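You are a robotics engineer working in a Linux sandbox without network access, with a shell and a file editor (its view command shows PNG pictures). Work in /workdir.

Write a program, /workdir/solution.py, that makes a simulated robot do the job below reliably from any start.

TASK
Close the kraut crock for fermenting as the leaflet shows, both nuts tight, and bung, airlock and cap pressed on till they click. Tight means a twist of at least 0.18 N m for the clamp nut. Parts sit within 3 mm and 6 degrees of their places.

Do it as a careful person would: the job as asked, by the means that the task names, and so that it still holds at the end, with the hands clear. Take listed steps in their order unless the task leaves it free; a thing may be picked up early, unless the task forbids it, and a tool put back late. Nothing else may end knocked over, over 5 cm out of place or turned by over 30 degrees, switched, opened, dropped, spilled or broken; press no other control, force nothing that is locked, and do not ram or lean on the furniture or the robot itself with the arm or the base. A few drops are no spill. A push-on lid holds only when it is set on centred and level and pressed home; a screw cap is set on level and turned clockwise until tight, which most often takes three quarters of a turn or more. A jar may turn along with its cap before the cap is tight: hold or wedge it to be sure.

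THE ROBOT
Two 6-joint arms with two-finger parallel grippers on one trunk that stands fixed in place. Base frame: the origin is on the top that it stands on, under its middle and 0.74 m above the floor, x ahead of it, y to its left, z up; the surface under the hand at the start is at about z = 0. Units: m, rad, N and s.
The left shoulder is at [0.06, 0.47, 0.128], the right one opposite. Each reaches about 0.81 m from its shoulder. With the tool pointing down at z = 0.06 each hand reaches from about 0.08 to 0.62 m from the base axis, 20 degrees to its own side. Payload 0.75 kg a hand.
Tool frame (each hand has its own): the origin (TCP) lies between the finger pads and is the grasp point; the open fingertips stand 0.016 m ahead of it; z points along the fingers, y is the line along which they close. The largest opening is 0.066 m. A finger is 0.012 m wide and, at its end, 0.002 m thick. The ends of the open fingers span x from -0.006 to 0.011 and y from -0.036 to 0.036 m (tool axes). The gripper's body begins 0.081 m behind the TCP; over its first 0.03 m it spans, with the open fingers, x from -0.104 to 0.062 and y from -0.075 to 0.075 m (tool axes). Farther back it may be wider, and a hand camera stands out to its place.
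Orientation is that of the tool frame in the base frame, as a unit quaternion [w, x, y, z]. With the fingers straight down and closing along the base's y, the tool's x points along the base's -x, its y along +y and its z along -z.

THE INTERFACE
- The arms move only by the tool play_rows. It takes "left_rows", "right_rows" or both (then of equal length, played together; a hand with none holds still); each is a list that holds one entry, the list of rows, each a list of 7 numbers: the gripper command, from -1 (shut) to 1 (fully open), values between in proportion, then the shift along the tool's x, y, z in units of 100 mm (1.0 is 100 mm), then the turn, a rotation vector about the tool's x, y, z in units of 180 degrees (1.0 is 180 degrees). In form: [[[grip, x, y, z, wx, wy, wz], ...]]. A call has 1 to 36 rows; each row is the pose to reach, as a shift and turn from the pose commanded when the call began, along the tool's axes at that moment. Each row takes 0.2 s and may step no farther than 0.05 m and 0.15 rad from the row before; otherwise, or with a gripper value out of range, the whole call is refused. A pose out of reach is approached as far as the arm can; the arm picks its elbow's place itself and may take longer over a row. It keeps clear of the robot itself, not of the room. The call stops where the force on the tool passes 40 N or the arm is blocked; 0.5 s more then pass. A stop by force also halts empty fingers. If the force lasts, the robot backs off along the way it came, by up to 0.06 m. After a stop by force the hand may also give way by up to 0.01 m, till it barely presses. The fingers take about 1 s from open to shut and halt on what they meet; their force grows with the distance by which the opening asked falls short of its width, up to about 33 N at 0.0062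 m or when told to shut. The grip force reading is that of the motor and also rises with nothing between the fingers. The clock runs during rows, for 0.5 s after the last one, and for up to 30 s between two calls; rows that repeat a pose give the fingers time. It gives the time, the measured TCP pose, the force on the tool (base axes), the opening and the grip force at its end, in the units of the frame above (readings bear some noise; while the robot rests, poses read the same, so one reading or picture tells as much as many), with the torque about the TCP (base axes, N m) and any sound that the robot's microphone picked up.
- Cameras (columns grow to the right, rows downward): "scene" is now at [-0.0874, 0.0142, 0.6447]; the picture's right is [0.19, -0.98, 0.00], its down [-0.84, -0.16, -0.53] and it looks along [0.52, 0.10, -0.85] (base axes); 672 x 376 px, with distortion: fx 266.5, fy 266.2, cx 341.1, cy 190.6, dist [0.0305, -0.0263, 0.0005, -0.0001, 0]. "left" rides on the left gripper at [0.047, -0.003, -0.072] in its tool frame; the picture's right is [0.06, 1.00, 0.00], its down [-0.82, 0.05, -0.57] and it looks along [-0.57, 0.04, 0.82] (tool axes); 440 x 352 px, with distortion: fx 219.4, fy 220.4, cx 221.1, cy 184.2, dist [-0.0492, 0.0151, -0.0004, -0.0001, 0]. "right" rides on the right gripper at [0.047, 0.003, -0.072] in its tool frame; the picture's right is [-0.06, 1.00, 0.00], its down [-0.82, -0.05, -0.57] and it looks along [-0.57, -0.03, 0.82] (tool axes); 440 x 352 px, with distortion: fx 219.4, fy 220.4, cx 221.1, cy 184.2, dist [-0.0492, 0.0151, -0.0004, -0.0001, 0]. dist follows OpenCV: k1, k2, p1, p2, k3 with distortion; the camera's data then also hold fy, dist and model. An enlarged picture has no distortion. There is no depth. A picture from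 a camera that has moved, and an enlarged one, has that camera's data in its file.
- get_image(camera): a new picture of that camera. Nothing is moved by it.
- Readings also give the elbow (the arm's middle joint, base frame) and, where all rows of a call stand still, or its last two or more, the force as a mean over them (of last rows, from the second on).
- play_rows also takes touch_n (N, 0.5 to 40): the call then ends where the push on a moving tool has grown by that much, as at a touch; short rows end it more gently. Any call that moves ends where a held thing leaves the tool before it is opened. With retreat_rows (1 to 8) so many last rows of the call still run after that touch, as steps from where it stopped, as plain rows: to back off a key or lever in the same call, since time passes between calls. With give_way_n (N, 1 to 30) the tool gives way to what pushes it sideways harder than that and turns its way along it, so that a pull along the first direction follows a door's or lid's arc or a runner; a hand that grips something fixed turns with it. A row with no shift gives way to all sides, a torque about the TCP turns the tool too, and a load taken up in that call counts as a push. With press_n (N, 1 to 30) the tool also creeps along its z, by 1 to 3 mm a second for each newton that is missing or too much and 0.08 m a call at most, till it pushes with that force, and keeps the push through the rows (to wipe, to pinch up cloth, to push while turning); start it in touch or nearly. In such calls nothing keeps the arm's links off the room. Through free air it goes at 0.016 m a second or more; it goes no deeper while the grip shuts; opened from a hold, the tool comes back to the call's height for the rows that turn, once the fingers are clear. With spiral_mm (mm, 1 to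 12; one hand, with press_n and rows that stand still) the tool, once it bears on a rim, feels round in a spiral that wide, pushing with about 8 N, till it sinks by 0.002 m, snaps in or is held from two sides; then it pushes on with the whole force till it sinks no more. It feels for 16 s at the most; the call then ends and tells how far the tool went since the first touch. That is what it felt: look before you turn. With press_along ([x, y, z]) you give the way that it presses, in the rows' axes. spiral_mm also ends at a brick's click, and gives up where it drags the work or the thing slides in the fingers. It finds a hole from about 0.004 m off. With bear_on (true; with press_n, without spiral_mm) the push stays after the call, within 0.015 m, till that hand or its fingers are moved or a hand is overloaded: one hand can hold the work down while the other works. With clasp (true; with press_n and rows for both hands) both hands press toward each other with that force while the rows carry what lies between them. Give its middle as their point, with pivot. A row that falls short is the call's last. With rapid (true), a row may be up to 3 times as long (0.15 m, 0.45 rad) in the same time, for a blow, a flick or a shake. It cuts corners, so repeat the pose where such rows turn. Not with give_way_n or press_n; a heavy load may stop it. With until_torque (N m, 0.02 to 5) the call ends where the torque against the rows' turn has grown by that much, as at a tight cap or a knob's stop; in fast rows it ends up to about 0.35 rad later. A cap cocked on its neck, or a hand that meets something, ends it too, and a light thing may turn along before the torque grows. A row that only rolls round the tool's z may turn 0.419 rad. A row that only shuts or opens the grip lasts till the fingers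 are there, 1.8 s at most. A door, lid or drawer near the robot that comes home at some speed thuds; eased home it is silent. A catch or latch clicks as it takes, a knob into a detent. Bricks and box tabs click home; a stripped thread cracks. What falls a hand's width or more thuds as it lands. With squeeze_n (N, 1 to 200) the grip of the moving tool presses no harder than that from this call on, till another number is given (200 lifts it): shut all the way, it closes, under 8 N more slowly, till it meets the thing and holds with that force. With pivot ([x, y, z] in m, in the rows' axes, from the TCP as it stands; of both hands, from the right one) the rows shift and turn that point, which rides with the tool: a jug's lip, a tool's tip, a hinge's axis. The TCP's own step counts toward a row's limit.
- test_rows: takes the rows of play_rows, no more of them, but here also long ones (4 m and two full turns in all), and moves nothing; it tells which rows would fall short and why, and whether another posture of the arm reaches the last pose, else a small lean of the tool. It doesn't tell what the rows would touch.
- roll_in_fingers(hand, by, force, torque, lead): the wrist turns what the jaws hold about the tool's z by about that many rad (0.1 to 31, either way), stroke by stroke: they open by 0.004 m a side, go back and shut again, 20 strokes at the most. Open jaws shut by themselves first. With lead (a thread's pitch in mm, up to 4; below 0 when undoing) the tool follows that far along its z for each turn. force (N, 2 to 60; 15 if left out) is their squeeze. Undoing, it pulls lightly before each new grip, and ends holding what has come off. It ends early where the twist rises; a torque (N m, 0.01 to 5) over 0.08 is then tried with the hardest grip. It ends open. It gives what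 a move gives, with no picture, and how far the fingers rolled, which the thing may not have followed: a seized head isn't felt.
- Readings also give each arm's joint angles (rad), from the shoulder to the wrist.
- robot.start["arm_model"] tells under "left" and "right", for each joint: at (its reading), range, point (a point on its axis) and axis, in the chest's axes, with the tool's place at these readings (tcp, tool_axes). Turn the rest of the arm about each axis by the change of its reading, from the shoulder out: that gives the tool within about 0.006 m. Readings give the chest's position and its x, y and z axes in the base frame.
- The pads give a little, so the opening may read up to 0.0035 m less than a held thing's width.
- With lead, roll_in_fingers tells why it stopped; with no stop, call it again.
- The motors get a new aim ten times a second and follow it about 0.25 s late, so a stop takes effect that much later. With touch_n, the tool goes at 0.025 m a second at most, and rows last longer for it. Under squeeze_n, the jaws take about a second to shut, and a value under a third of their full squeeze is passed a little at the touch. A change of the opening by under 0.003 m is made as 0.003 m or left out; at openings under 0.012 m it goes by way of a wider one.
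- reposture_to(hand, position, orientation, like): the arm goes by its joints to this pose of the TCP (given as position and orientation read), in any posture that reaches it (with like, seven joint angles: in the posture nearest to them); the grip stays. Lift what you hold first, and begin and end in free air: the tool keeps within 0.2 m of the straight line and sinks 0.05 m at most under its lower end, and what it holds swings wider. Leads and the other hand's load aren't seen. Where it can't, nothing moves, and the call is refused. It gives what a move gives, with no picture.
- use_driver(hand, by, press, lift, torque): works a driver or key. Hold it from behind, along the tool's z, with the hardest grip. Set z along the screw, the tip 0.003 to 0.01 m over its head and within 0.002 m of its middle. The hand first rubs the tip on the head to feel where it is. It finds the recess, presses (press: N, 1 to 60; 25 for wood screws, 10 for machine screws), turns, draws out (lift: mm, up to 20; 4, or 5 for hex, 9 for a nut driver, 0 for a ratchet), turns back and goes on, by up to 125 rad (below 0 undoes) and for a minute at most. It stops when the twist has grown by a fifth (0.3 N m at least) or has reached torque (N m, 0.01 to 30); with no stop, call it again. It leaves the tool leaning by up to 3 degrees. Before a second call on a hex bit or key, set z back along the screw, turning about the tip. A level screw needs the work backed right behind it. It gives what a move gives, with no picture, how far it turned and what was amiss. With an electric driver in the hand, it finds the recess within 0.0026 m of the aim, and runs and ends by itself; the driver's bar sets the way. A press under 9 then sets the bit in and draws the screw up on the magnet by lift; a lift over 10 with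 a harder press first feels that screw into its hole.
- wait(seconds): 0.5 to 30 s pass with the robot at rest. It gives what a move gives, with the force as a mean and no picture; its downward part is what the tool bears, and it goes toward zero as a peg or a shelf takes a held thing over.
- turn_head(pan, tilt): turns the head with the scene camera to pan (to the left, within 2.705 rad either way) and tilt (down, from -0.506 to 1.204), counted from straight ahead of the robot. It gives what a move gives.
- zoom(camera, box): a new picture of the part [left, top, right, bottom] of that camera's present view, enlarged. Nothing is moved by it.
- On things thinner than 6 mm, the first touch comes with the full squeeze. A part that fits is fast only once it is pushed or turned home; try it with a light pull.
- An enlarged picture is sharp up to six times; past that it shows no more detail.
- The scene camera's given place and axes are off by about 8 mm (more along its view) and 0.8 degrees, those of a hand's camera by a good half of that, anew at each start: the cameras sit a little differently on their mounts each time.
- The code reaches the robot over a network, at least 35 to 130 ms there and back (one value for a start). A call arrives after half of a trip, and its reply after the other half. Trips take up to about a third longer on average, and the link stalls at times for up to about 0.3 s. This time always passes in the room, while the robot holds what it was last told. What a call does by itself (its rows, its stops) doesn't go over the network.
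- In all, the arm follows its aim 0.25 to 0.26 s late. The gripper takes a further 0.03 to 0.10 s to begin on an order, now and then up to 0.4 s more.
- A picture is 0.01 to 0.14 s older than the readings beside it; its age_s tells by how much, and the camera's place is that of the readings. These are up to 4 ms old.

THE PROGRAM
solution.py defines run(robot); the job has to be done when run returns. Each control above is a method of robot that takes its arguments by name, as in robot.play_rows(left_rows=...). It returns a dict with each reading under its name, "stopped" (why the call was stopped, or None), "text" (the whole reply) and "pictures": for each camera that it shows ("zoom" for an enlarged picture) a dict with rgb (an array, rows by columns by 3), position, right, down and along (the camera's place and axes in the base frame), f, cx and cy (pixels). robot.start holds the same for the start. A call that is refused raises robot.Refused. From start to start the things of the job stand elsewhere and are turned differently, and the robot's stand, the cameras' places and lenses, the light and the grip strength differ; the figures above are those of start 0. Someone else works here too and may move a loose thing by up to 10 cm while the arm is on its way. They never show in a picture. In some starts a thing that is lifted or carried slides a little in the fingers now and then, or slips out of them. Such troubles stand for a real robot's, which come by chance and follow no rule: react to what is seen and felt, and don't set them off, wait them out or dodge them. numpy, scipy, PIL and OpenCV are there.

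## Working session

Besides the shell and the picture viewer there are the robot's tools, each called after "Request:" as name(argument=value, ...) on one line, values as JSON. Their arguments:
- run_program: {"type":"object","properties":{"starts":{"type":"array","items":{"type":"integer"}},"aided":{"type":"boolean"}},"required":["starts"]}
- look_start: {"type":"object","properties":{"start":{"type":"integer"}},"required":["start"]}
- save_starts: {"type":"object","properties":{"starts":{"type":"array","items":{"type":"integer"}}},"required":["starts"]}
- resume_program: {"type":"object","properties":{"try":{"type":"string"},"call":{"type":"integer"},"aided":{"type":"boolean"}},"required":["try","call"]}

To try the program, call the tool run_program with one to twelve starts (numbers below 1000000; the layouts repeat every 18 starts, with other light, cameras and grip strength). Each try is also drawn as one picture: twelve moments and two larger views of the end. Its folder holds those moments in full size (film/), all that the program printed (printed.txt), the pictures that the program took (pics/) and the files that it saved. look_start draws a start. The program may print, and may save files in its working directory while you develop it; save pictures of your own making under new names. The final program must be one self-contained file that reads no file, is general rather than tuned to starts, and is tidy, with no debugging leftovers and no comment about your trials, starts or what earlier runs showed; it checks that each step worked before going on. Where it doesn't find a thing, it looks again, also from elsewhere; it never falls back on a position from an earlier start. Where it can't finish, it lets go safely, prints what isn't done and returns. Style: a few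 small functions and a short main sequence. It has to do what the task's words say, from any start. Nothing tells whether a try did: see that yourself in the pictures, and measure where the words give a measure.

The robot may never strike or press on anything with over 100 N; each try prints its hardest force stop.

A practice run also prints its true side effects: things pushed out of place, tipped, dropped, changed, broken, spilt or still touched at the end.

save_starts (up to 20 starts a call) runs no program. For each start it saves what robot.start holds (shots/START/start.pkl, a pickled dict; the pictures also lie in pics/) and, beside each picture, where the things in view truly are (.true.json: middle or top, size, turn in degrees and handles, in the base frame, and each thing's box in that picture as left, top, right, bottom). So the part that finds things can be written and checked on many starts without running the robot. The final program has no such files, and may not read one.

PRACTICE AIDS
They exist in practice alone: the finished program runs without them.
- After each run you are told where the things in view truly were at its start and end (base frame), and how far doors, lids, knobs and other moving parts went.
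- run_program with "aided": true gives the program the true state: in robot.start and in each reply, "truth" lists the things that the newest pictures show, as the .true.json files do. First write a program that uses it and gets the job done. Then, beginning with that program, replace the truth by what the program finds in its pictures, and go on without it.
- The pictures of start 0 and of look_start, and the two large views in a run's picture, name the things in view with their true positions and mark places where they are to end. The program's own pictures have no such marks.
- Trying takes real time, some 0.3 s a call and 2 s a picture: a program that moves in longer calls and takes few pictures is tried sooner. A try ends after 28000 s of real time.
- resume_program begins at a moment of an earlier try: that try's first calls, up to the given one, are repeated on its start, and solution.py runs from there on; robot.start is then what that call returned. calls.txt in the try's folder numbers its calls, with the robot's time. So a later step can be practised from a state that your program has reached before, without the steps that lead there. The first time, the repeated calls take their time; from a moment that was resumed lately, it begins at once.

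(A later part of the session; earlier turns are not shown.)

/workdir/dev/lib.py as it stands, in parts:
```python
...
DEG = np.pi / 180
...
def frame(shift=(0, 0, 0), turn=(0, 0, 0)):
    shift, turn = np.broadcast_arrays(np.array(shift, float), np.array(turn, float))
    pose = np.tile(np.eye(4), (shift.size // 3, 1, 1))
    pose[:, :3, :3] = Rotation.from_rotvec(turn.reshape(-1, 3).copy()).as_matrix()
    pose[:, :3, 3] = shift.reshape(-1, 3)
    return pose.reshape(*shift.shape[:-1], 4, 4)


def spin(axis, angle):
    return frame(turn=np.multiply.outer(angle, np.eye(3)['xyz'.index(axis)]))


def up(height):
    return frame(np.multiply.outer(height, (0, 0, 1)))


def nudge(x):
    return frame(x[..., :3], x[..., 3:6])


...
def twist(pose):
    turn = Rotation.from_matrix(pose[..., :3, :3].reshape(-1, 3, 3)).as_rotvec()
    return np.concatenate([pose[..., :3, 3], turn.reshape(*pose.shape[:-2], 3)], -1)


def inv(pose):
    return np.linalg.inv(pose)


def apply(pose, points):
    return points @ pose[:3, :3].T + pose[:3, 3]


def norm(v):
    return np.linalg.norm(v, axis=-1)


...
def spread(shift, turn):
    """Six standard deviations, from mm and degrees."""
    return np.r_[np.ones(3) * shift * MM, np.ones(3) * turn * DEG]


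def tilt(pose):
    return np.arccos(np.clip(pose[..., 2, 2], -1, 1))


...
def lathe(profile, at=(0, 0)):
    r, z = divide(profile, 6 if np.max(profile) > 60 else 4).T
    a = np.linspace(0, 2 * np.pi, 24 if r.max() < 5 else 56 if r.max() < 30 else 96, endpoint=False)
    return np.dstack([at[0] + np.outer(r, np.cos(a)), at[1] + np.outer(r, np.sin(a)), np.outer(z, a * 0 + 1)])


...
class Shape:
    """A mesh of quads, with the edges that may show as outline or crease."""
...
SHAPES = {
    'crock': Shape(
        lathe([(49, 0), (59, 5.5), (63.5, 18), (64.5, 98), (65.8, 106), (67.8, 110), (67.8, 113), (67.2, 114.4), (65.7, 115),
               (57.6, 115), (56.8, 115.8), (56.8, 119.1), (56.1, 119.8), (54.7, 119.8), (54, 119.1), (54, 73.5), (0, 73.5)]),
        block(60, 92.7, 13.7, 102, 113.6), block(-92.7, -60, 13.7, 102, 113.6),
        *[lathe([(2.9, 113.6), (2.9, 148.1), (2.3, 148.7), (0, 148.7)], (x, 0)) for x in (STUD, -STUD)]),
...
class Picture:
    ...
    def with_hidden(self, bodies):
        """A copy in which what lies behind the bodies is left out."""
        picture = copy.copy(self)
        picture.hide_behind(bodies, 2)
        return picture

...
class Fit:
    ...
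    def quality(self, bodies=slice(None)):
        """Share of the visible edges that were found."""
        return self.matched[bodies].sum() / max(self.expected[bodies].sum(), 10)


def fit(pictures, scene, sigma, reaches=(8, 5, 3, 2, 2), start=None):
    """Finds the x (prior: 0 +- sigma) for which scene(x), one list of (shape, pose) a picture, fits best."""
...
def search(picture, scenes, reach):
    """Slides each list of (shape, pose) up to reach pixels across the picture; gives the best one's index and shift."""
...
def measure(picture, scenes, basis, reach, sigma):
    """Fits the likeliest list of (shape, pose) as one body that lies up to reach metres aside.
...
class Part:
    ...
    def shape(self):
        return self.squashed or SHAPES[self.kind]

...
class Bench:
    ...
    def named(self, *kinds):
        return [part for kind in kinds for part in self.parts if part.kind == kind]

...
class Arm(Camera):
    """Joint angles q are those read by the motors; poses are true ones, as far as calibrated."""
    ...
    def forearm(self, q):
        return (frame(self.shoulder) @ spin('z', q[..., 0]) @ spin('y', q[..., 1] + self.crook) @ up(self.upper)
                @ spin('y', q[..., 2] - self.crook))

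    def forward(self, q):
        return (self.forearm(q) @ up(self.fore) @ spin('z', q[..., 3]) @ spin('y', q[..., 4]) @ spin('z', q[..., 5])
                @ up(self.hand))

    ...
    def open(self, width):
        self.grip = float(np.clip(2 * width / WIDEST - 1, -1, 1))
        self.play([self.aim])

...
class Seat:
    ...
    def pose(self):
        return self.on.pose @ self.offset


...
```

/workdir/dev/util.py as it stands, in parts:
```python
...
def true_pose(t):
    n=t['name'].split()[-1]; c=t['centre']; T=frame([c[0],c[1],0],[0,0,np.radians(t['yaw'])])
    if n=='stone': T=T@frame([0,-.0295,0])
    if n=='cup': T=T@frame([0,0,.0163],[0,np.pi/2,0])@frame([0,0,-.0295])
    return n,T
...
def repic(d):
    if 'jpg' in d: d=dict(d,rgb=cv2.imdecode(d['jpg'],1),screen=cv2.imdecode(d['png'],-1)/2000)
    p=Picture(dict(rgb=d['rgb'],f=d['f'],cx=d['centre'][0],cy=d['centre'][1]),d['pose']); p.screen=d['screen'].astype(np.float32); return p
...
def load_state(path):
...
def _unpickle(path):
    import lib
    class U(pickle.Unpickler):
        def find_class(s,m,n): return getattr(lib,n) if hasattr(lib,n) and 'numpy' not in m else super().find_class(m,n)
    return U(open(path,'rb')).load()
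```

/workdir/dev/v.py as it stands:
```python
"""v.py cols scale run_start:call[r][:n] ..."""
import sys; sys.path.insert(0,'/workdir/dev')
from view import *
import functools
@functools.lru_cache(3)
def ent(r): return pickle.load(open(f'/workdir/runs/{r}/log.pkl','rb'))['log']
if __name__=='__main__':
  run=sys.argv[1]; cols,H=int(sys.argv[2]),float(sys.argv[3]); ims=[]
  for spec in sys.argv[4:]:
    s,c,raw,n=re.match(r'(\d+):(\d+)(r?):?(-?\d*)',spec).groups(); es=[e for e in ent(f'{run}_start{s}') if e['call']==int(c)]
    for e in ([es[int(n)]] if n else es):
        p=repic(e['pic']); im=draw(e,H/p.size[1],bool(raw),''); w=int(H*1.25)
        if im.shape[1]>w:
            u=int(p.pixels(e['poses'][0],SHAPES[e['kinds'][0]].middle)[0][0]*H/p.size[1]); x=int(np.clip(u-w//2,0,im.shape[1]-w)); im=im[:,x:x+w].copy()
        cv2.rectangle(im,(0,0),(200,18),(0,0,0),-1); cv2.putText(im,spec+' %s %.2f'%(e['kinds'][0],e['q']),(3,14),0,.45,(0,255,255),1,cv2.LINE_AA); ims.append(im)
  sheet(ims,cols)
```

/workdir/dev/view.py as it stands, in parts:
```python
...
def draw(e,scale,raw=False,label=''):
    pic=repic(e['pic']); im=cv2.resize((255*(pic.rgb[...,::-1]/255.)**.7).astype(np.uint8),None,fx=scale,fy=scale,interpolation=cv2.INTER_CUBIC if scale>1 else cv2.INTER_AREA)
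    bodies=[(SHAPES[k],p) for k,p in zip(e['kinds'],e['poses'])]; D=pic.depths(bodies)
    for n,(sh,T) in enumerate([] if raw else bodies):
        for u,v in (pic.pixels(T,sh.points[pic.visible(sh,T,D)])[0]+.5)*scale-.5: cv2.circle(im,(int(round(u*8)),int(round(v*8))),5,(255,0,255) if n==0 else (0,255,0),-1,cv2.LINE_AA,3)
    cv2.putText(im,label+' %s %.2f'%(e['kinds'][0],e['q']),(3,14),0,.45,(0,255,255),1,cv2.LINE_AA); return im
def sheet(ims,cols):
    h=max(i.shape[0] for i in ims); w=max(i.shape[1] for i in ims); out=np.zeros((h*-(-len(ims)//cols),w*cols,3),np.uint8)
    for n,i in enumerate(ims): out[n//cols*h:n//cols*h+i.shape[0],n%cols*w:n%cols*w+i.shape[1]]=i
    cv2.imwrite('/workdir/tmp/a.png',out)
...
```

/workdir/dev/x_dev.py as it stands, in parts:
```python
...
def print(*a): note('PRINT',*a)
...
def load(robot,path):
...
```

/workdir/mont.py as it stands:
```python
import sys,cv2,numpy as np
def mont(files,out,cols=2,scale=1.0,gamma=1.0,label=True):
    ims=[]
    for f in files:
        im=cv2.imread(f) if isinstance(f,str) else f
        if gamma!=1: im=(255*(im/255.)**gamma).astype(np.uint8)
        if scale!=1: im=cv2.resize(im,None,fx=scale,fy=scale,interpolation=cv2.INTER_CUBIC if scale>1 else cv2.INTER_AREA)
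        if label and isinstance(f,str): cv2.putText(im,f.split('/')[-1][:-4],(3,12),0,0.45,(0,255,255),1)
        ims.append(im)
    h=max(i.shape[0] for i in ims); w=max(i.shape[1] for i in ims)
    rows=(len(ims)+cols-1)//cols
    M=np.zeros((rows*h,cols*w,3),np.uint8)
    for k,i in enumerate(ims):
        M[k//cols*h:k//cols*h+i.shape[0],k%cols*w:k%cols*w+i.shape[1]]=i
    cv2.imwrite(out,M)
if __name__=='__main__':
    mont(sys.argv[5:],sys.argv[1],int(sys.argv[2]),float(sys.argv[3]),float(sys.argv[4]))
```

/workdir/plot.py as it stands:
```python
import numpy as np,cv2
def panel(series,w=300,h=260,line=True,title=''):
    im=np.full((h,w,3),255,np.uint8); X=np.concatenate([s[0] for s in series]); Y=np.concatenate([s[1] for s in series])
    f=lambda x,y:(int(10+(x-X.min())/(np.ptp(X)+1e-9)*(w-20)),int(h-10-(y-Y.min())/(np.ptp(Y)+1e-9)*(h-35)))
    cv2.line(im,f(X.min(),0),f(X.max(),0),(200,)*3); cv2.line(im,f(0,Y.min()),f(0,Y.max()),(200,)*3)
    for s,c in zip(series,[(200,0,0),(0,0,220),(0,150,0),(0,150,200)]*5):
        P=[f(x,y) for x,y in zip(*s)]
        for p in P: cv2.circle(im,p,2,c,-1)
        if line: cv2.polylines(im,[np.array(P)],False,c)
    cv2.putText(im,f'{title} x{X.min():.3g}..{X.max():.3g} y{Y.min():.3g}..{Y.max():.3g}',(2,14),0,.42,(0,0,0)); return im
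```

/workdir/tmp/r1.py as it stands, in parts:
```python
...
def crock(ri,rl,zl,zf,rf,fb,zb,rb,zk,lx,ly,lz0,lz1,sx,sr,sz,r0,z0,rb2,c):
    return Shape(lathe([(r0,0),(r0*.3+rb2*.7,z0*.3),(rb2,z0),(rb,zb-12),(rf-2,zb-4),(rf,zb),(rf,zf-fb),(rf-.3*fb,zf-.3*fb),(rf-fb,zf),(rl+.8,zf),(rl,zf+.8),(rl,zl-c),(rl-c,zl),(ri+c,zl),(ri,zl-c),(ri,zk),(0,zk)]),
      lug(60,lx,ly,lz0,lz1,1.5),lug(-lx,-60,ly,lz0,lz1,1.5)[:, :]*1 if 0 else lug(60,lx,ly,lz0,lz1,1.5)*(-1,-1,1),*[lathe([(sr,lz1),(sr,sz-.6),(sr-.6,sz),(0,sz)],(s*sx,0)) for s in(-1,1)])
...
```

```bash
cd /workdir && cat > tmp/g2.py <<'E'
import sys; sys.path.insert(0,'/workdir/dev')
from util import *
from plot import panel
arm=Arm(Fake,'left')
ims=[]
for run in ('2','8','9','13','17','6'):
    M=[m for m in pickle.load(open(f'runs/030_start{run}/log.pkl','rb'))['moves'] if 'side' in m]
    for s in('left','right'):
        m=[x for x in M if x['side']==s]
        if len(m)<150: continue
        q=np.array([x['q'] for x in m]); aim=np.array([x['aim'] for x in m]); rows=np.array([x['rows'] for x in m])
        dq=np.diff(q,axis=0,prepend=q[:1]); T=arm.forward(q); F=arm.forearm(q)
        lever=norm((T[:,:3,3]-arm.shoulder)[:,:2]); wr=T[:,:3,3]-arm.hand*T[:,:3,2]
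        lw=norm((wr-arm.shoulder)[:,:2]); le=np.sin(q[:,1]+arm.crook)*arm.upper
        out=[]
        for j,X in((1,np.c_[le,lw-le,lever-lw]),(2,np.c_[lw-le,lever-lw]),(4,np.c_[lever-lw])):
            ok=(abs(dq[:,j])>0.02)&(abs(aim-q).max(1)<.08)
            A=np.c_[X,np.sign(dq[:,j]),np.ones(len(q))][ok]; y=(aim-q)[ok,j]*1e3
            r=least_squares(lambda p:A@p-y,np.zeros(A.shape[1]),loss='soft_l1',f_scale=2)
            out.append('j%d %s mad %.1f'%(j,r.x.round(),np.median(abs(r.fun))))
        print(run,s[0],*out,sep=' | ')
E
python3 tmp/g2.py
```

```text
2 | l | j1 [-78.  14. -16.  19. -13.] mad 4.1 | j2 [ 6. -9.  8. -8.] mad 4.7 | j4 [-34.   3.  -0.] mad 3.5
2 | r | j1 [-36.  -3. -73.  16.  -9.] mad 3.1 | j2 [ 49.  34.   6. -21.] mad 4.1 | j4 [-53.   2.   2.] mad 3.6
8 | r | j1 [-89. 111. -24.  20. -38.] mad 3.0 | j2 [-45.  -4.   8.   5.] mad 6.0 | j4 [13.  4.  0.] mad 3.9
9 | l | j1 [-84. -12.  16.  19.  -5.] mad 2.9 | j2 [ 14.   1.   6. -10.] mad 3.8 | j4 [-20.   2.  -1.] mad 2.5
9 | r | j1 [ 10.  33.  -9.   7. -22.] mad 7.9 | j2 [166.  14.   3. -61.] mad 9.1 | j4 [-131.   -1.    2.] mad 4.6
13 | l | j1 [-81.  21. -79.  20. -16.] mad 2.1 | j2 [-12.  99.   6.  -4.] mad 3.5 | j4 [-74.   4.  -0.] mad 3.4
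17 | l | j1 [-71. -10.  -9.  17.  -7.] mad 3.2 | j2 [-23. -16.   7.   0.] mad 3.6 | j4 [ 0.  4. -0.] mad 3.4
6 | l | j1 [-73.  21.  -3.  16. -16.] mad 2.9 | j2 [-15. -88.   6.  -2.] mad 4.4 | j4 [14.  2. -1.] mad 3.9
```

```bash
cd /workdir && cat dev/view.py && cat > tmp/c1.py <<'E'
import sys; sys.path.insert(0,'/workdir/dev')
from v import *
out=[]
for s in (1,2,3,4,5,6,8,9,13,14,16,17):
    E=ent(f'030_start{s}'); row=[]
    for e in E:
        if e['kinds'][0]=='crock' and e['tag']=='m' and e['truth']:
            c=[t for t in e['truth'] if t['name']=='kraut crock']
            if not c: continue
            T=e['poses'][0]; yaw=np.degrees(np.arctan2(T[1,0],T[0,0]))
            row.append('%d:%.0f(%.2f)'%(e['call'],(yaw-c[0]['yaw']+90)%180-90,e['q'])); out.append((s,e))
    print(s,*row)
pickle.dump(out,open('tmp/crocks.pkl','wb'))
E
python3 tmp/c1.py
```

```text
"""view.py run cols scale call[r][:n] ... : overlays of logged measurements (n: index among that call's entries)"""
import sys; sys.path.insert(0,'/workdir/dev')
from util import *
import os,re
def entries(run): return pickle.load(open(glob.glob(f'/workdir/runs/{run}*/log.pkl')[0],'rb'))['log']
def draw(e,scale,raw=False,label=''):
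    pic=repic(e['pic']); im=cv2.resize((255*(pic.rgb[...,::-1]/255.)**.7).astype(np.uint8),None,fx=scale,fy=scale,interpolation=cv2.INTER_CUBIC if scale>1 else cv2.INTER_AREA)
    bodies=[(SHAPES[k],p) for k,p in zip(e['kinds'],e['poses'])]; D=pic.depths(bodies)
    for n,(sh,T) in enumerate([] if raw else bodies):
        for u,v in (pic.pixels(T,sh.points[pic.visible(sh,T,D)])[0]+.5)*scale-.5: cv2.circle(im,(int(round(u*8)),int(round(v*8))),5,(255,0,255) if n==0 else (0,255,0),-1,cv2.LINE_AA,3)
    cv2.putText(im,label+' %s %.2f'%(e['kinds'][0],e['q']),(3,14),0,.45,(0,255,255),1,cv2.LINE_AA); return im
def sheet(ims,cols):
    h=max(i.shape[0] for i in ims); w=max(i.shape[1] for i in ims); out=np.zeros((h*-(-len(ims)//cols),w*cols,3),np.uint8)
    for n,i in enumerate(ims): out[n//cols*h:n//cols*h+i.shape[0],n%cols*w:n%cols*w+i.shape[1]]=i
    cv2.imwrite('/workdir/tmp/a.png',out)
if __name__=='__main__':
    if os.path.exists('/workdir/tmp/a.png'): os.remove('/workdir/tmp/a.png')
    run,cols,scale=sys.argv[1],int(sys.argv[2]),float(sys.argv[3]); L=entries(run); ims=[]
    for spec in sys.argv[4:]:
        c,raw,n=re.match(r'(\d+)(r?):?(\d*)',spec).groups(); es=[e for e in L if e['call']==int(c)]
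        ims+=[draw(e,scale,bool(raw),spec) for e in ([es[int(n)]] if n else es)]
    sheet(ims,cols)
1 20:-0(0.81) 70:0(0.77) 124:-0(0.75) 196:0(0.76) 250:0(0.77) 301:0(0.77) 357:-0(0.76) 407:0(0.77) 459:0(0.76) 502:-0(0.78) 568:0(0.87) 706:1(0.86) 1165:0(0.78) 1182:0(0.77) 1206:0(0.77) 1275:0(0.77) 1344:0(0.77)
2 20:0(0.83) 67:0(0.79) 119:0(0.80) 185:0(0.80) 236:0(0.73) 274:0(0.80) 330:0(0.81) 372:0(0.82) 416:0(0.87) 534:1(0.82) 722:-0(0.74) 785:0(0.79) 824:0(0.79) 861:0(0.79) 919:0(0.79) 980:0(0.79) 1041:0(0.79) 1107:0(0.79) 1180:0(0.81) 1224:0(0.81)
3 20:-1(0.84) 63:-1(0.79) 78:-1(0.80) 136:-1(0.80) 194:-1(0.77) 200:-1(0.78) 206:-1(0.78) 212:-1(0.76) 218:-1(0.78) 224:-1(0.77)
4 20:-0(0.84) 63:-0(0.60) 121:-0(0.64) 173:0(0.60) 253:-0(0.63) 297:-0(0.60) 317:-0(0.59) 384:-0(0.60) 451:-0(0.59) 518:-0(0.60)
5 20:0(0.80) 63:1(0.79) 140:1(0.79) 242:0(0.80) 327:0(0.82) 400:0(0.80) 448:0(0.87) 486:0(0.89) 501:0(0.87) 774:-0(0.79)
6 20:1(0.79) 63:1(0.75) 122:1(0.75) 210:0(0.73) 265:1(0.74) 320:1(0.75) 378:0(0.73) 455:0(0.86) 585:1(0.82) 716:12(0.52) 731:12(0.53) 747:12(0.53) 763:12(0.52) 778:12(0.53)
8 20:-6(0.72) 63:-6(0.67) 114:-6(0.69) 199:-6(0.68) 235:-6(0.69) 283:-6(0.69) 359:-5(0.72) 431:-5(0.73) 533:-5(0.72) 637:-5(0.73) 742:-5(0.73) 848:-5(0.72) 947:-5(0.73)
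9 20:1(0.83) 80:1(0.80) 136:1(0.80) 179:1(0.80) 213:1(0.81) 275:1(0.83) 312:1(0.82) 380:1(0.85) 508:1(0.81) 778:1(0.76) 845:1(0.82) 886:10(0.61) 891:10(0.62) 896:10(0.61) 901:10(0.62) 906:9(0.62) 911:10(0.62)
13 20:0(0.83) 67:0(0.80) 116:0(0.79) 171:0(0.78) 227:0(0.75) 276:0(0.83) 336:-0(0.78) 414:1(0.85) 554:0(0.79) 559:0(0.80) 564:0(0.80) 569:0(0.79) 574:0(0.79) 579:0(0.79)
14 20:1(0.84) 63:1(0.77) 121:1(0.80) 175:1(0.76) 237:1(0.80) 274:1(0.65) 343:1(0.64) 412:1(0.63) 481:1(0.66) 549:1(0.64)
16 20:-0(0.78) 63:-0(0.79) 143:-0(0.80) 238:-0(0.80) 298:-0(0.81) 371:-0(0.79) 426:-0(0.80) 473:-0(0.79) 495:-0(0.80) 517:-0(0.80) 538:-0(0.80) 561:-0(0.80) 581:-0(0.80)
17 20:1(0.82) 63:1(0.82) 117:1(0.83) 132:1(0.83) 187:1(0.81) 244:1(0.81) 323:1(0.79) 405:1(0.70) 455:1(0.68) 524:1(0.79) 564:1(0.77) 605:1(0.78) 669:1(0.79) 745:1(0.78) 787:1(0.78)
```

```bash
cd /workdir && python3 dev/v.py 030 3 376 8:20 8:431 6:716 4:63 9:886 1:70
```

```text
(no output)
```

View /workdir/tmp/a.png

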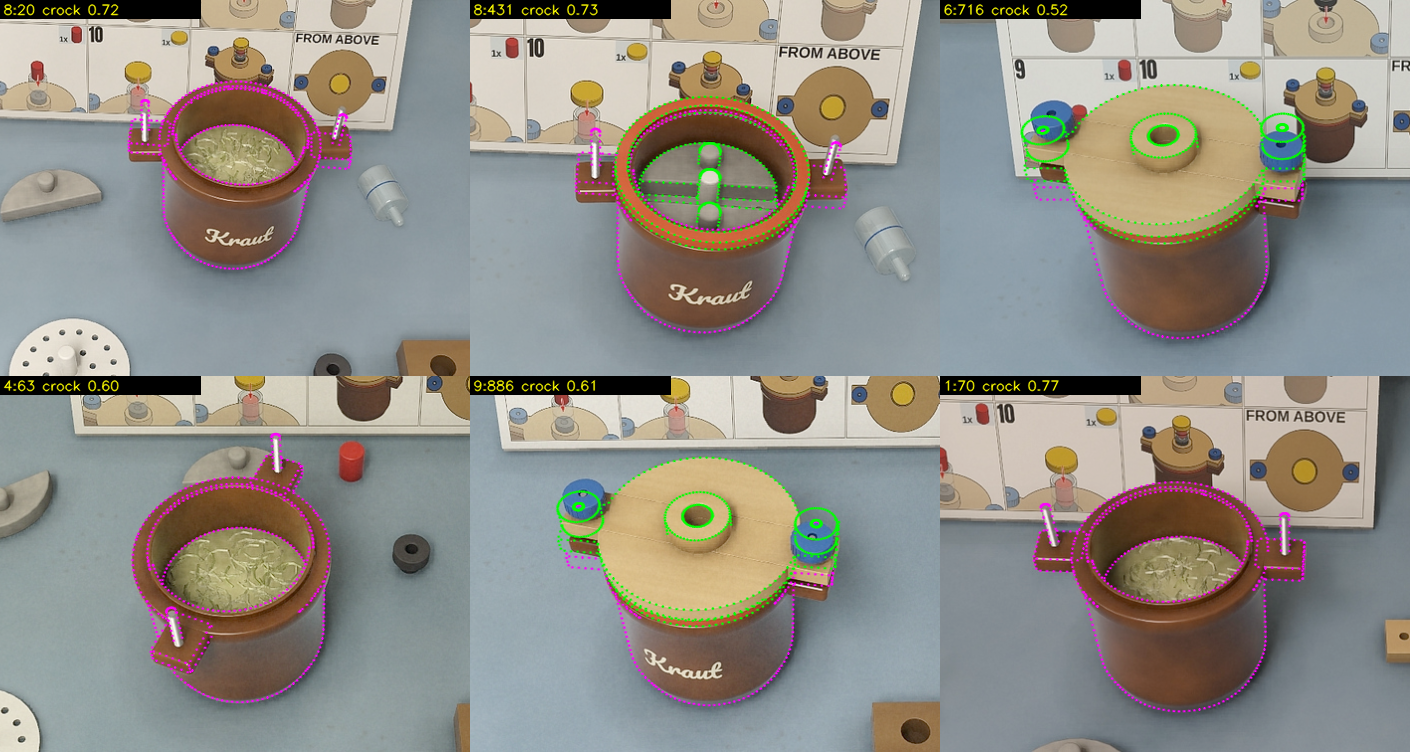

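```bash
cd /workdir && cat > tmp/c2.py <<'E'
import sys; sys.path.insert(0,'/workdir/dev')
from v import *
D=pickle.load(open('tmp/crocks.pkl','rb')); rng=np.random.default_rng(0)
seen=set()
for s,e in D:
    key=(s,len(e['kinds']))
    if key in seen and not (s in(6,9) and e['call'] in(716,886)): continue
    seen.add(key)
    if len(e['kinds']) in(2,3) : continue
    pic=repic(e['pic']); bodies=[(SHAPES[k],p) for k,p in zip(e['kinds'],e['poses'])]
    c=[t for t in e['truth'] if t['name']=='kraut crock'][0]
    top=bodies[0][1]@up(.13); M=top@spin('z',rng.uniform(-1.5,1.5))@frame(rng.normal(size=3)*(.003,.003,0))@inv(top); bodies=[(a,M@b) for a,b in bodies]
    t=time.time()
    for reach,step in((.012,180),(.002,3)):
        top=bodies[0][1]@up(.13)
        turns=top@spin('z',np.arange(0,180,step)*DEG)@inv(top)
        poses,q=measure(pic,[[(a,T@b) for a,b in bodies] for T in turns],top,reach,spread([12,12,.01],[.001,.001,5]))
        bodies=[(a,p) for (a,_),p in zip(bodies,poses)]
    T=poses[0]; yaw=np.degrees(np.arctan2(T[1,0],T[0,0]))
    print('%d:%d n%d %.1f (%.2f) %.1fs'%(s,e['call'],len(bodies),(yaw-c['yaw']+90)%180-90,q,time.time()-t),end=' | ')
E
python3 tmp/c2.py
```

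```text
1:20 n1 -0.1 (0.81) 1.1s | 1:459 n4 0.1 (0.70) 1.8s | 1:502 n5 7.5 (0.64) 1.9s | 2:20 n1 0.5 (0.82) 1.0s | 2:330 n4 0.3 (0.73) 1.9s | 2:372 n5 0.4 (0.82) 1.9s | 2:1107 n6 0.3 (0.74) 2.0s | 2:1180 n7 0.3 (0.75) 2.2s | 2:1224 n8 0.2 (0.82) 2.3s | 3:20 n1 -1.0 (0.84) 1.1s | 4:20 n1 -0.1 (0.84) 1.1s | 4:253 n4 -0.3 (0.63) 1.8s | 5:20 n1 0.4 (0.81) 1.0s | 5:327 n4 0.5 (0.74) 1.9s | 5:400 n5 0.5 (0.80) 2.0s | 6:20 n1 0.6 (0.78) 1.0s | 6:320 n4 0.7 (0.75) 1.8s | 6:378 n5 0.1 (0.73) 2.0s | 6:716 n5 -0.4 (0.63) 1.9s | 8:20 n1 0.2 (0.78) 1.0s | 8:359 n4 0.4 (0.68) 1.7s | 8:431 n5 -5.6 (0.61) 2.0s | 9:20 n1 0.8 (0.84) 1.1s | 9:275 n4 1.1 (0.65) 1.7s | 9:312 n5 1.1 (0.64) 1.9s | 9:886 n5 1.1 (0.65) 1.7s | 13:20 n1 0.3 (0.85) 1.0s | 13:276 n4 0.4 (0.74) 1.8s | 13:336 n5 0.4 (0.62) 1.8s | 14:20 n1 1.1 (0.83) 1.0s | 14:237 n4 1.0 (0.67) 1.8s | 16:20 n1 -0.4 (0.78) 1.0s | 16:473 n4 -0.3 (0.64) 1.8s | 17:20 n1 0.8 (0.81) 1.0s | 17:524 n4 0.8 (0.78) 1.8s | 
```

```bash
cd /workdir && cat > tmp/c2.py <<'E'
import sys; sys.path.insert(0,'/workdir/dev')
from v import *
D=pickle.load(open('tmp/crocks.pkl','rb')); rng=np.random.default_rng(int(sys.argv[1]))
seen=set()
DRUM=Shape(lathe([(0,0),(71,0),(71,140),(0,140)]))
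for s,e in D:
    key=(s,len(e['kinds']),e['kinds'].count('nut'))
    if key in seen and not (s in(6,9) and e['call'] in(716,886)): continue
    seen.add(key)
    if len(e['kinds']) in(2,3) and 'lid' not in e['kinds'] : continue
    pic=repic(e['pic']); bodies=[(SHAPES[k],p) for k,p in zip(e['kinds'],e['poses'])]
    c=[t for t in e['truth'] if t['name']=='kraut crock'][0]
    top=bodies[0][1]@up(.13); M=top@spin('z',rng.uniform(-1.5,1.5))@frame(rng.normal(size=3)*(.003,.003,0))@inv(top); bodies=[(a,M@b) for a,b in bodies]
    t=time.time()
    for reach,step in((.012,180),(.006,3)):
        top=bodies[0][1]@up(.13)
        turns=top@spin('z',np.arange(0,180,step)*DEG)@inv(top)
        scenes=[[(a,T@b) for a,b in bodies] for T in turns]
        best=search(pic.with_hidden([(DRUM,bodies[0][1])]),scenes,6)[0]
        poses,q=measure(pic,[scenes[best]],top,reach,spread([12,12,.01],[.001,.001,5]))
        bodies=[(a,p) for (a,_),p in zip(bodies,poses)]
    T=poses[0]; yaw=np.degrees(np.arctan2(T[1,0],T[0,0]))
    print('%d:%d n%d %.1f (%.2f)'%(s,e['call'],len(bodies),(yaw-c['yaw']+90)%180-90,q),end=' | ')
print(time.time()-t)
E
python3 tmp/c2.py 0
```

```text
1:20 n1 -0.1 (0.81) | 1:459 n4 0.1 (0.69) | 1:502 n5 0.2 (0.64) | 1:706 n4 1.8 (0.62) | 1:1165 n5 0.6 (0.60) | 2:20 n1 0.5 (0.83) | 2:330 n4 0.3 (0.73) | 2:372 n5 0.3 (0.65) | 2:534 n4 0.6 (0.83) | 2:722 n5 -0.2 (0.72) | 2:1107 n6 0.3 (0.74) | 2:1180 n7 0.2 (0.81) | 2:1224 n8 0.2 (0.82) | 3:20 n1 -0.4 (0.83) | 4:20 n1 -0.1 (0.84) | 4:253 n4 -0.3 (0.62) | 5:20 n1 0.4 (0.81) | 5:327 n4 0.5 (0.82) | 5:400 n5 0.5 (0.81) | 5:774 n4 -0.4 (0.66) | 6:20 n1 0.6 (0.78) | 6:320 n4 0.6 (0.66) | 6:378 n5 -0.6 (0.56) | 6:585 n4 1.1 (0.67) | 6:716 n5 0.3 (0.57) | 8:20 n1 0.3 (0.78) | 8:359 n4 0.4 (0.68) | 8:431 n5 0.4 (0.60) | 9:20 n1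 0.8 (0.83) | 9:275 n4 1.1 (0.65) | 9:312 n5 1.1 (0.63) | 9:508 n4 0.7 (0.69) | 9:778 n5 -0.4 (0.63) | 9:886 n5 1.1 (0.85) | 13:20 n1 0.3 (0.84) | 13:276 n4 0.4 (0.82) | 13:336 n5 0.3 (0.64) | 13:554 n4 0.0 (0.79) | 14:20 n1 1.1 (0.83) | 14:237 n4 1.0 (0.79) | 16:20 n1 -0.4 (0.78) | 16:473 n4 -0.3 (0.64) | 17:20 n1 0.8 (0.81) | 17:524 n4 0.7 (0.65) | 2.1230244636535645
```

```bash
cd /workdir && cat > tmp/c3.py <<'E'
import sys; sys.path.insert(0,'/workdir/dev')
from v import *
D=pickle.load(open('tmp/crocks.pkl','rb')); rng=np.random.default_rng(0)
for s,e in D:
    if (s,e['call']) not in [(4,63),(1,502),(2,372),(9,312),(13,336),(6,378),(9,778),(1,706)]: continue
    pic=repic(e['pic']); bodies=[(SHAPES[k],p) for k,p in zip(e['kinds'],e['poses'])]
    top=bodies[0][1]@up(.13); out={}
    for i in range(14):
        x0=np.r_[rng.normal(size=2)*.003,0,0,0,0]*(i>0)
        r=fit([pic],lambda x:[[(a,top@nudge(x)@inv(top)@b) for a,b in bodies]],spread([12,12,.01],[.001,.001,5]),(6,4,3,2,2),x0)
        out[tuple((r.x[:2]*1e3*2).round()/2)]=round(r.quality(),2)
    r=fit([pic],lambda x:[[(a,top@nudge(x)@inv(top)@b) for a,b in bodies]],spread([12,12,5],[1,1,5]),(6,4,3,2,2))
    print(s,e['call'],*['%.1f,%.1f:%.2f'%(*k,v) for k,v in out.items()],'| free',(r.x/spread(1,1)).round(1),'%.2f'%r.quality())
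E
python3 tmp/c3.py 0
```

```text
1 502 0.0,0.0:0.78 -6.0,-0.0:0.30 | free [-0.1  0.9  0.8 -0.1  0.1 -0.1] 0.78
1 706 0.0,0.0:0.86 -1.5,2.0:0.31 4.0,5.5:0.20 5.0,2.5:0.26 0.0,-2.5:0.36 | free [ 0. -0. -0.  0.  0. -0.] 0.86
2 372 0.0,-0.0:0.82 3.0,0.0:0.44 4.5,2.0:0.25 1.0,-6.5:0.25 4.0,-2.5:0.27 -1.0,5.0:0.30 | free [-0.2  0.8  0.9 -0.  -0.1  0. ] 0.85
4 63 -0.0,0.0:0.62 1.0,3.0:0.42 -1.0,3.5:0.32 -0.0,3.0:0.38 1.0,1.0:0.56 -5.0,-4.0:0.23 1.5,-3.0:0.34 -6.0,1.5:0.26 | free [ 3.   2.1  3.1 -0.7  0.3  0.2] 0.83
6 378 -0.0,-0.0:0.73 0.5,0.0:0.69 0.5,-3.5:0.34 -2.5,-0.0:0.38 2.5,0.0:0.41 -8.5,3.0:0.22 | free [-0.1  0.5  0.5  0.   0.1 -0.1] 0.73
9 312 0.0,-0.0:0.81 -3.5,-0.0:0.43 0.0,-3.5:0.38 -3.5,-8.0:0.21 3.0,-0.0:0.41 | free [-0.   0.3  0.4 -0.1  0.1 -0.1] 0.80
9 778 -0.0,-0.0:0.76 -4.5,2.0:0.29 -3.0,-0.5:0.33 -0.5,4.0:0.30 -4.5,-3.0:0.23 -0.5,4.5:0.32 | free [-0.2  1.   1.4  0.  -0.3 -0.6] 0.74
13 336 0.0,0.0:0.80 -3.5,0.5:0.41 0.0,-4.5:0.34 -1.0,5.5:0.34 -2.0,8.5:0.28 -0.0,-5.0:0.35 | free [-0.2  1.   1.  -0.1 -0.1  0.1] 0.79
```

```bash
cd /workdir && cat > tmp/c4.py <<'E'
import sys; sys.path.insert(0,'/workdir/dev')
from v import *
for s in (1,2,3,4,5,6,8,9,13,14,16,17):
    E=ent(f'030_start{s}'); b=load_state(f'runs/030_start{s}/state_ready.pkl')
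    st=__import__('util')._unpickle(f'runs/030_start{s}/state_ready.pkl'); C=st['head'][0]
    best={}
    for e in E:
        if e['call']<45 and e['tag']=='m' and abs(e['pic']['pose'][2,3]-.64)<.05 and e['q']>.42 and e['kinds'][0]!='leaflet':
            if e['call'] not in best or e['q']>best[e['call']]['q']: best[e['call']]=e
    out=[]
    for e in best.values():
        T=C@e['poses'][0]
        if tilt(T)<.5: out.append('%s %.1f'%(e['kinds'][0][:3],T[2,3]*1e3)+(' (%.1f %.1f)'%tuple(T[:2,2]/DEG) if e['kinds'][0] in('crock','lid') else ''))
    # error vs truth
    tr={}
    for t in LAY[s]:
        n,T=true_pose(t); tr.setdefault(n,[]).append(apply(T,SHAPES[n].middle))
    err=[min((p.middle-m for m in tr[p.kind]),key=norm)*1e3 for p in b.named('crock') ]
    print(s,*out,'| crock err',np.round(err,1),sep=', ')
E
python3 tmp/c4.py
```

```text
1, cro 0.2 (0.1 0.2), hol -0.6, lid 0.1 (-0.0 0.4), gri -0.3, sea 1.8, sto -2.4, sto -3.4, cap 1.7, bel 1.3, nut 1.8, bun 0.6, | crock err, [[ 2.1 14.6  0. ]]
2, cro 0.0 (-0.1 0.1), hol 0.1, lid 0.0 (-0.1 0.1), gri 0.5, sea 4.0, sto -2.5, sto -7.9, cap 0.3, bel 0.0, nut -2.3, bun 1.4, | crock err, [[ 0.4 10.7  0. ]]
3, cro -0.6 (-0.5 0.3), hol -1.1, lid 0.8 (-0.4 0.4), gri -1.4, sea 2.3, sto -5.3, sto 2.3, cap 0.7, bel 2.5, nut 2.8, nut 1.8, bun 1.9, | crock err, [[3.  0.5 0. ]]
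4, cro 2.9 (-0.5 -0.5), hol -0.4, lid 0.1 (-0.5 -0.4), gri 4.4, sea -13.4, sto 0.5, sto -20.7, cap -2.0, nut -19.1, nut -18.1, bun -22.9, | crock err, [[-7.1 11.8  0. ]]
5, cro -0.1 (0.0 0.2), hol -0.0, lid 0.1 (0.0 0.2), gri 0.4, sea 3.2, sto -2.2, sto -3.8, cap 1.1, bel -0.3, nut 1.6, nut 1.4, bun 1.3, | crock err, [[0.8 3.  0. ]]
6, cro -0.0 (0.2 0.2), hol 0.6, lid 0.1 (0.0 0.2), gri 0.3, sea 2.8, sto -4.8, sto -4.2, cap 0.8, bel -1.2, nut -2.6, nut -5.9, bun -0.1, | crock err, [[ 3.3 -3.   0. ]]
8, cro 0.4 (-0.2 0.2), hol -0.2, lid -0.2 (-0.3 0.1), gri -0.5, sea 3.1, sto -3.7, sto -4.2, cap 0.8, bel 4.4, nut 4.3, nut 2.8, bun 1.6, | crock err, [[9.7 6.2 0. ]]
9, cro -0.2 (-0.1 0.3), hol 0.3, lid 0.1 (-0.0 0.3), gri -0.3, sea 2.0, sto -2.8, cap 1.2, bel 0.4, nut 0.4, nut 1.1, | crock err, [[-3.3 10.   0. ]]
13, cro 0.2 (-0.4 0.1), hol -0.7, lid 0.2 (-0.4 0.1), gri -0.6, sea 3.3, sto -1.1, sto -0.8, cap -0.2, bel 0.6, nut -1.1, | crock err, [[6.8 9.7 0. ]]
14, cro 0.2 (-0.4 0.2), hol -0.9, lid 0.4 (-0.4 0.2), gri 0.4, sea 3.1, sto -7.7, sto -4.8, cap -1.6, bel 3.7, nut -2.9, nut -1.8, bun -1.6, | crock err, [[-0.  16.7  0. ]]
16, cro 0.7 (-0.1 0.1), hol -0.8, lid -0.0 (-0.2 0.2), gri -0.2, sea 3.3, sto -2.9, sto -3.2, cap 0.8, bel 1.4, nut -1.4, nut -0.0, bun 0.6, | crock err, [[ 6.4 -6.3  0. ]]
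17, cro -0.2 (0.1 0.2), hol -0.0, lid -0.2 (-0.1 0.0), gri 2.0, sea 4.6, sto -1.3, sto -2.8, cap 0.7, bel 1.7, nut 4.2, nut 3.6, bun 1.5, | crock err, [[-7.6  3.1  0. ]]
```

```bash
cd /workdir && cat > tmp/l1.py <<'E'
import sys; sys.path.insert(0,'/workdir/dev')
from v import *
for k in range(18):
    t=[t for t in LAY[k] if 'leaflet' in t['name']][0]; c=[t for t in LAY[k] if t['name']=='kraut crock'][0]
    print(k,np.round(t['centre'],3),round(t['yaw']),'crock',np.round(c['centre'][:2],3),round(c['yaw']),end=' | ' if k%2==0 else '\n')
ims=[]
for s in (1,2,9,13,4,8):
    e=[e for e in ent(f'030_start{s}') if e['kinds'][0]=='leaflet'][0]; ims.append(draw(e,.8,False,str(s)))
sheet(ims,3)
E
python3 tmp/l1.py
```

```text
0 [0.644 0.1   0.133] -90 crock [0.299 0.114] -105 | Traceback (most recent call last):
  File "/workdir/tmp/l1.py", line 4, in <module>
    t=[t for t in LAY[k] if 'leaflet' in t['name']][0]; c=[t for t in LAY[k] if t['name']=='kraut crock'][0]
      ~~~~~~~~~~~~~~~~~~~~~~~~~~~~~~~~~~~~~~~~~~~~~^^^
IndexError: list index out of range
```

View /workdir/tmp/a.png

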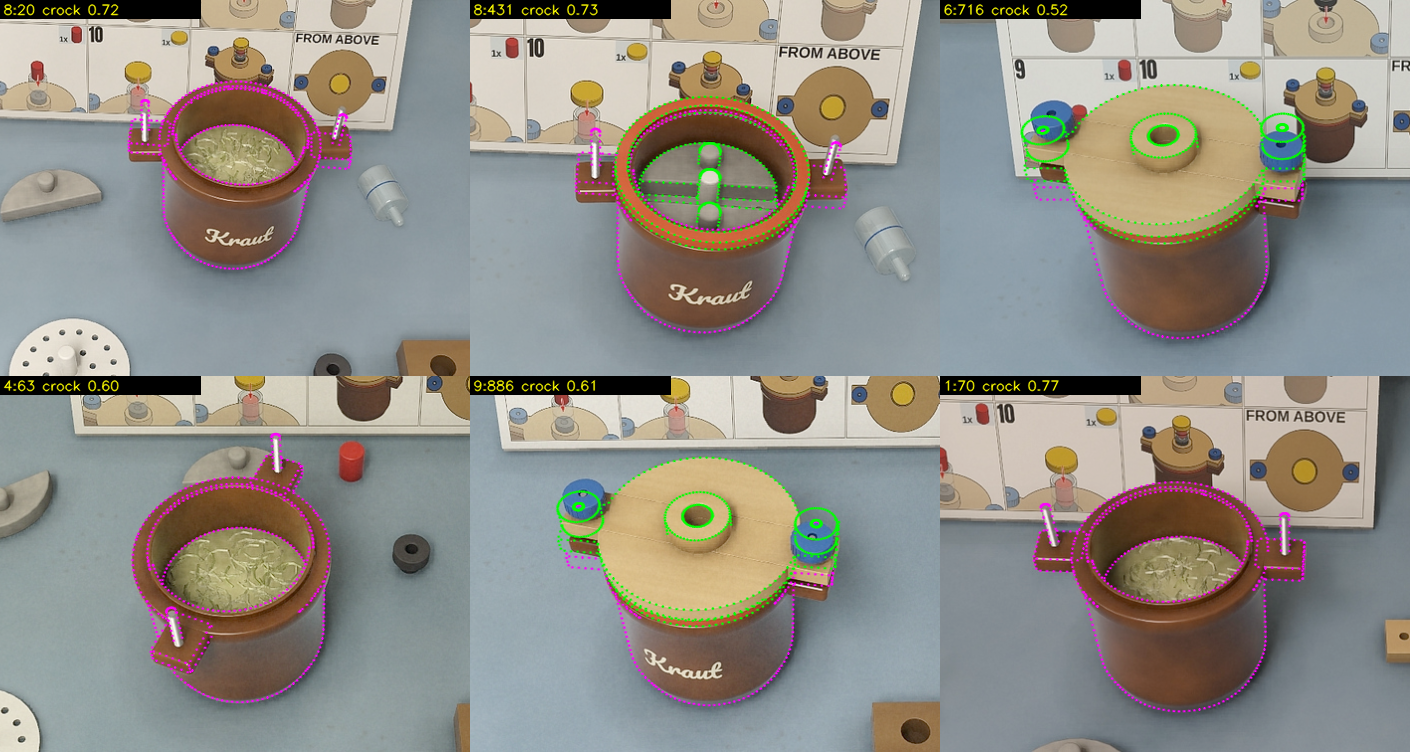

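```bash
cd /workdir && cat > tmp/l1.py <<'E'
import sys; sys.path.insert(0,'/workdir/dev')
from v import *
import os; os.remove('tmp/a.png')
for k in range(18):
    t=[t for t in LAY[k] if 'leaflet' in t['name']]; c=[t for t in LAY[k] if t['name']=='kraut crock'][0]
    print(k,*([np.round(t[0]['centre'],3),round(t[0]['yaw'])] if t else ['-']),'crock',np.round(c['centre'][:2],3),round(c['yaw']),end=' | ' if k%2==0 else '\n')
ims=[]
for s in (1,2,9,13,4,8):
    e=[e for e in ent(f'030_start{s}') if e['kinds'][0]=='leaflet'][0]; ims.append(draw(e,.8,False,str(s)))
sheet(ims,3)
E
python3 tmp/l1.py
```

```text
0 [0.644 0.1   0.133] -90 crock [0.299 0.114] -105 | 1 - crock [0.461 0.095] 88
2 [0.694 0.05  0.133] -90 crock [0.365 0.05 ] -90 | 3 [0.681 0.006 0.133] -92 crock [0.403 0.069] -97
4 [0.644 0.    0.133] -90 crock [0.329 0.05 ] 158 | 5 - crock [ 0.448 -0.029] -152
6 [0.692 0.051 0.133] -90 crock [0.495 0.113] 90 | 7 [0.644 0.1   0.133] -90 crock [0.372 0.152] -1
8 [ 0.62  -0.038  0.133] -92 crock [ 0.403 -0.073] -89 | 9 [0.694 0.05  0.133] -90 crock [0.377 0.075] -95
10 [0.652 0.12  0.133] -90 crock [0.411 0.154] 131 | 11 [0.699 0.032 0.133] -91 crock [0.358 0.087] -86
12 [0.663 0.152 0.133] -97 crock [0.412 0.138] -11 | 13 [0.693 0.006 0.133] -91 crock [0.398 0.043] -90
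14 [ 0.597 -0.018  0.133] -90 crock [ 0.37 -0.04] 20 | 15 [ 0.701 -0.04   0.133] -90 crock [ 0.381 -0.014] -97
16 [ 0.59  -0.023  0.133] -91 crock [ 0.379 -0.094] -97 | 17 [ 0.639 -0.043  0.133] -90 crock [0.316 0.018] -88
```

View /workdir/tmp/a.png

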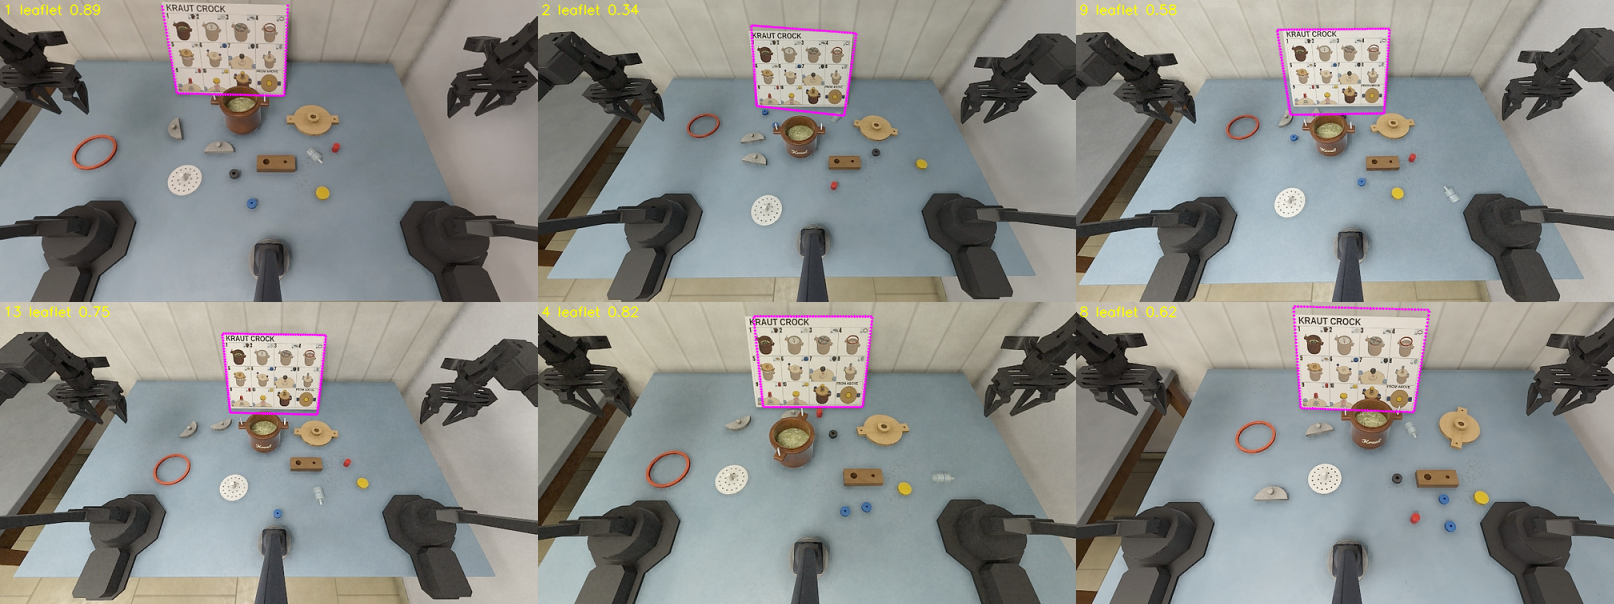

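```bash
cd /workdir && cat > tmp/l2.py <<'E'
import sys; sys.path.insert(0,'/workdir/dev')
from v import *
print({tuple(t['size']) for k in range(18) for t in LAY[k] if 'leaflet' in t['name']})
ims=[]
for s in (2,9,13,4,8,17):
    e=[e for e in ent(f'030_start{s}') if e['kinds'][0]=='leaflet'][0]
    st=__import__('util')._unpickle(f'runs/030_start{s}/state_ready.pkl'); C=st['head'][0]
    b=load_state(f'runs/030_start{s}/state_ready.pkl')
    t=[t for t in LAY[s] if 'leaflet' in t['name']][0]; c=[t for t in LAY[s] if t['name']=='kraut crock'][0]
    off=b.crock.pose[:3,3]-np.r_[c['centre'][:2],0]
    e=dict(e,poses=[inv(C)@frame(np.r_[t['centre'][:2],0]+off,(0,0,t['yaw']*DEG))])
    im=draw(e,3,False,str(s)); ims.append(im[:480,680:1300]); print(s,e['pic']['pose'][:3,3].round(3),(twist(C)/spread(1,1)).round(1))
sheet(ims,3)
E
python3 tmp/l2.py
```

```text
{(0.42, 0.193, 0.265)}
2 [-0.085  0.     0.646] [ 0.   0.  -0.9 -0.7  0.1  0. ]
9 [-0.085  0.     0.646] [ 0.   0.   0.6 -0.2 -0.3  0. ]
13 [-0.085 -0.     0.646] [ 0.   0.   1.3 -0.6 -0.1  0. ]
4 [-0.085  0.     0.646] [  0.    0.  -20.5   0.3   0.4   0. ]
8 [-0.085  0.     0.646] [ 0.   0.   8.  -0.4  0.   0. ]
17 [-0.084  0.     0.646] [ 0.   0.   6.1 -0.1 -0.5  0. ]
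```

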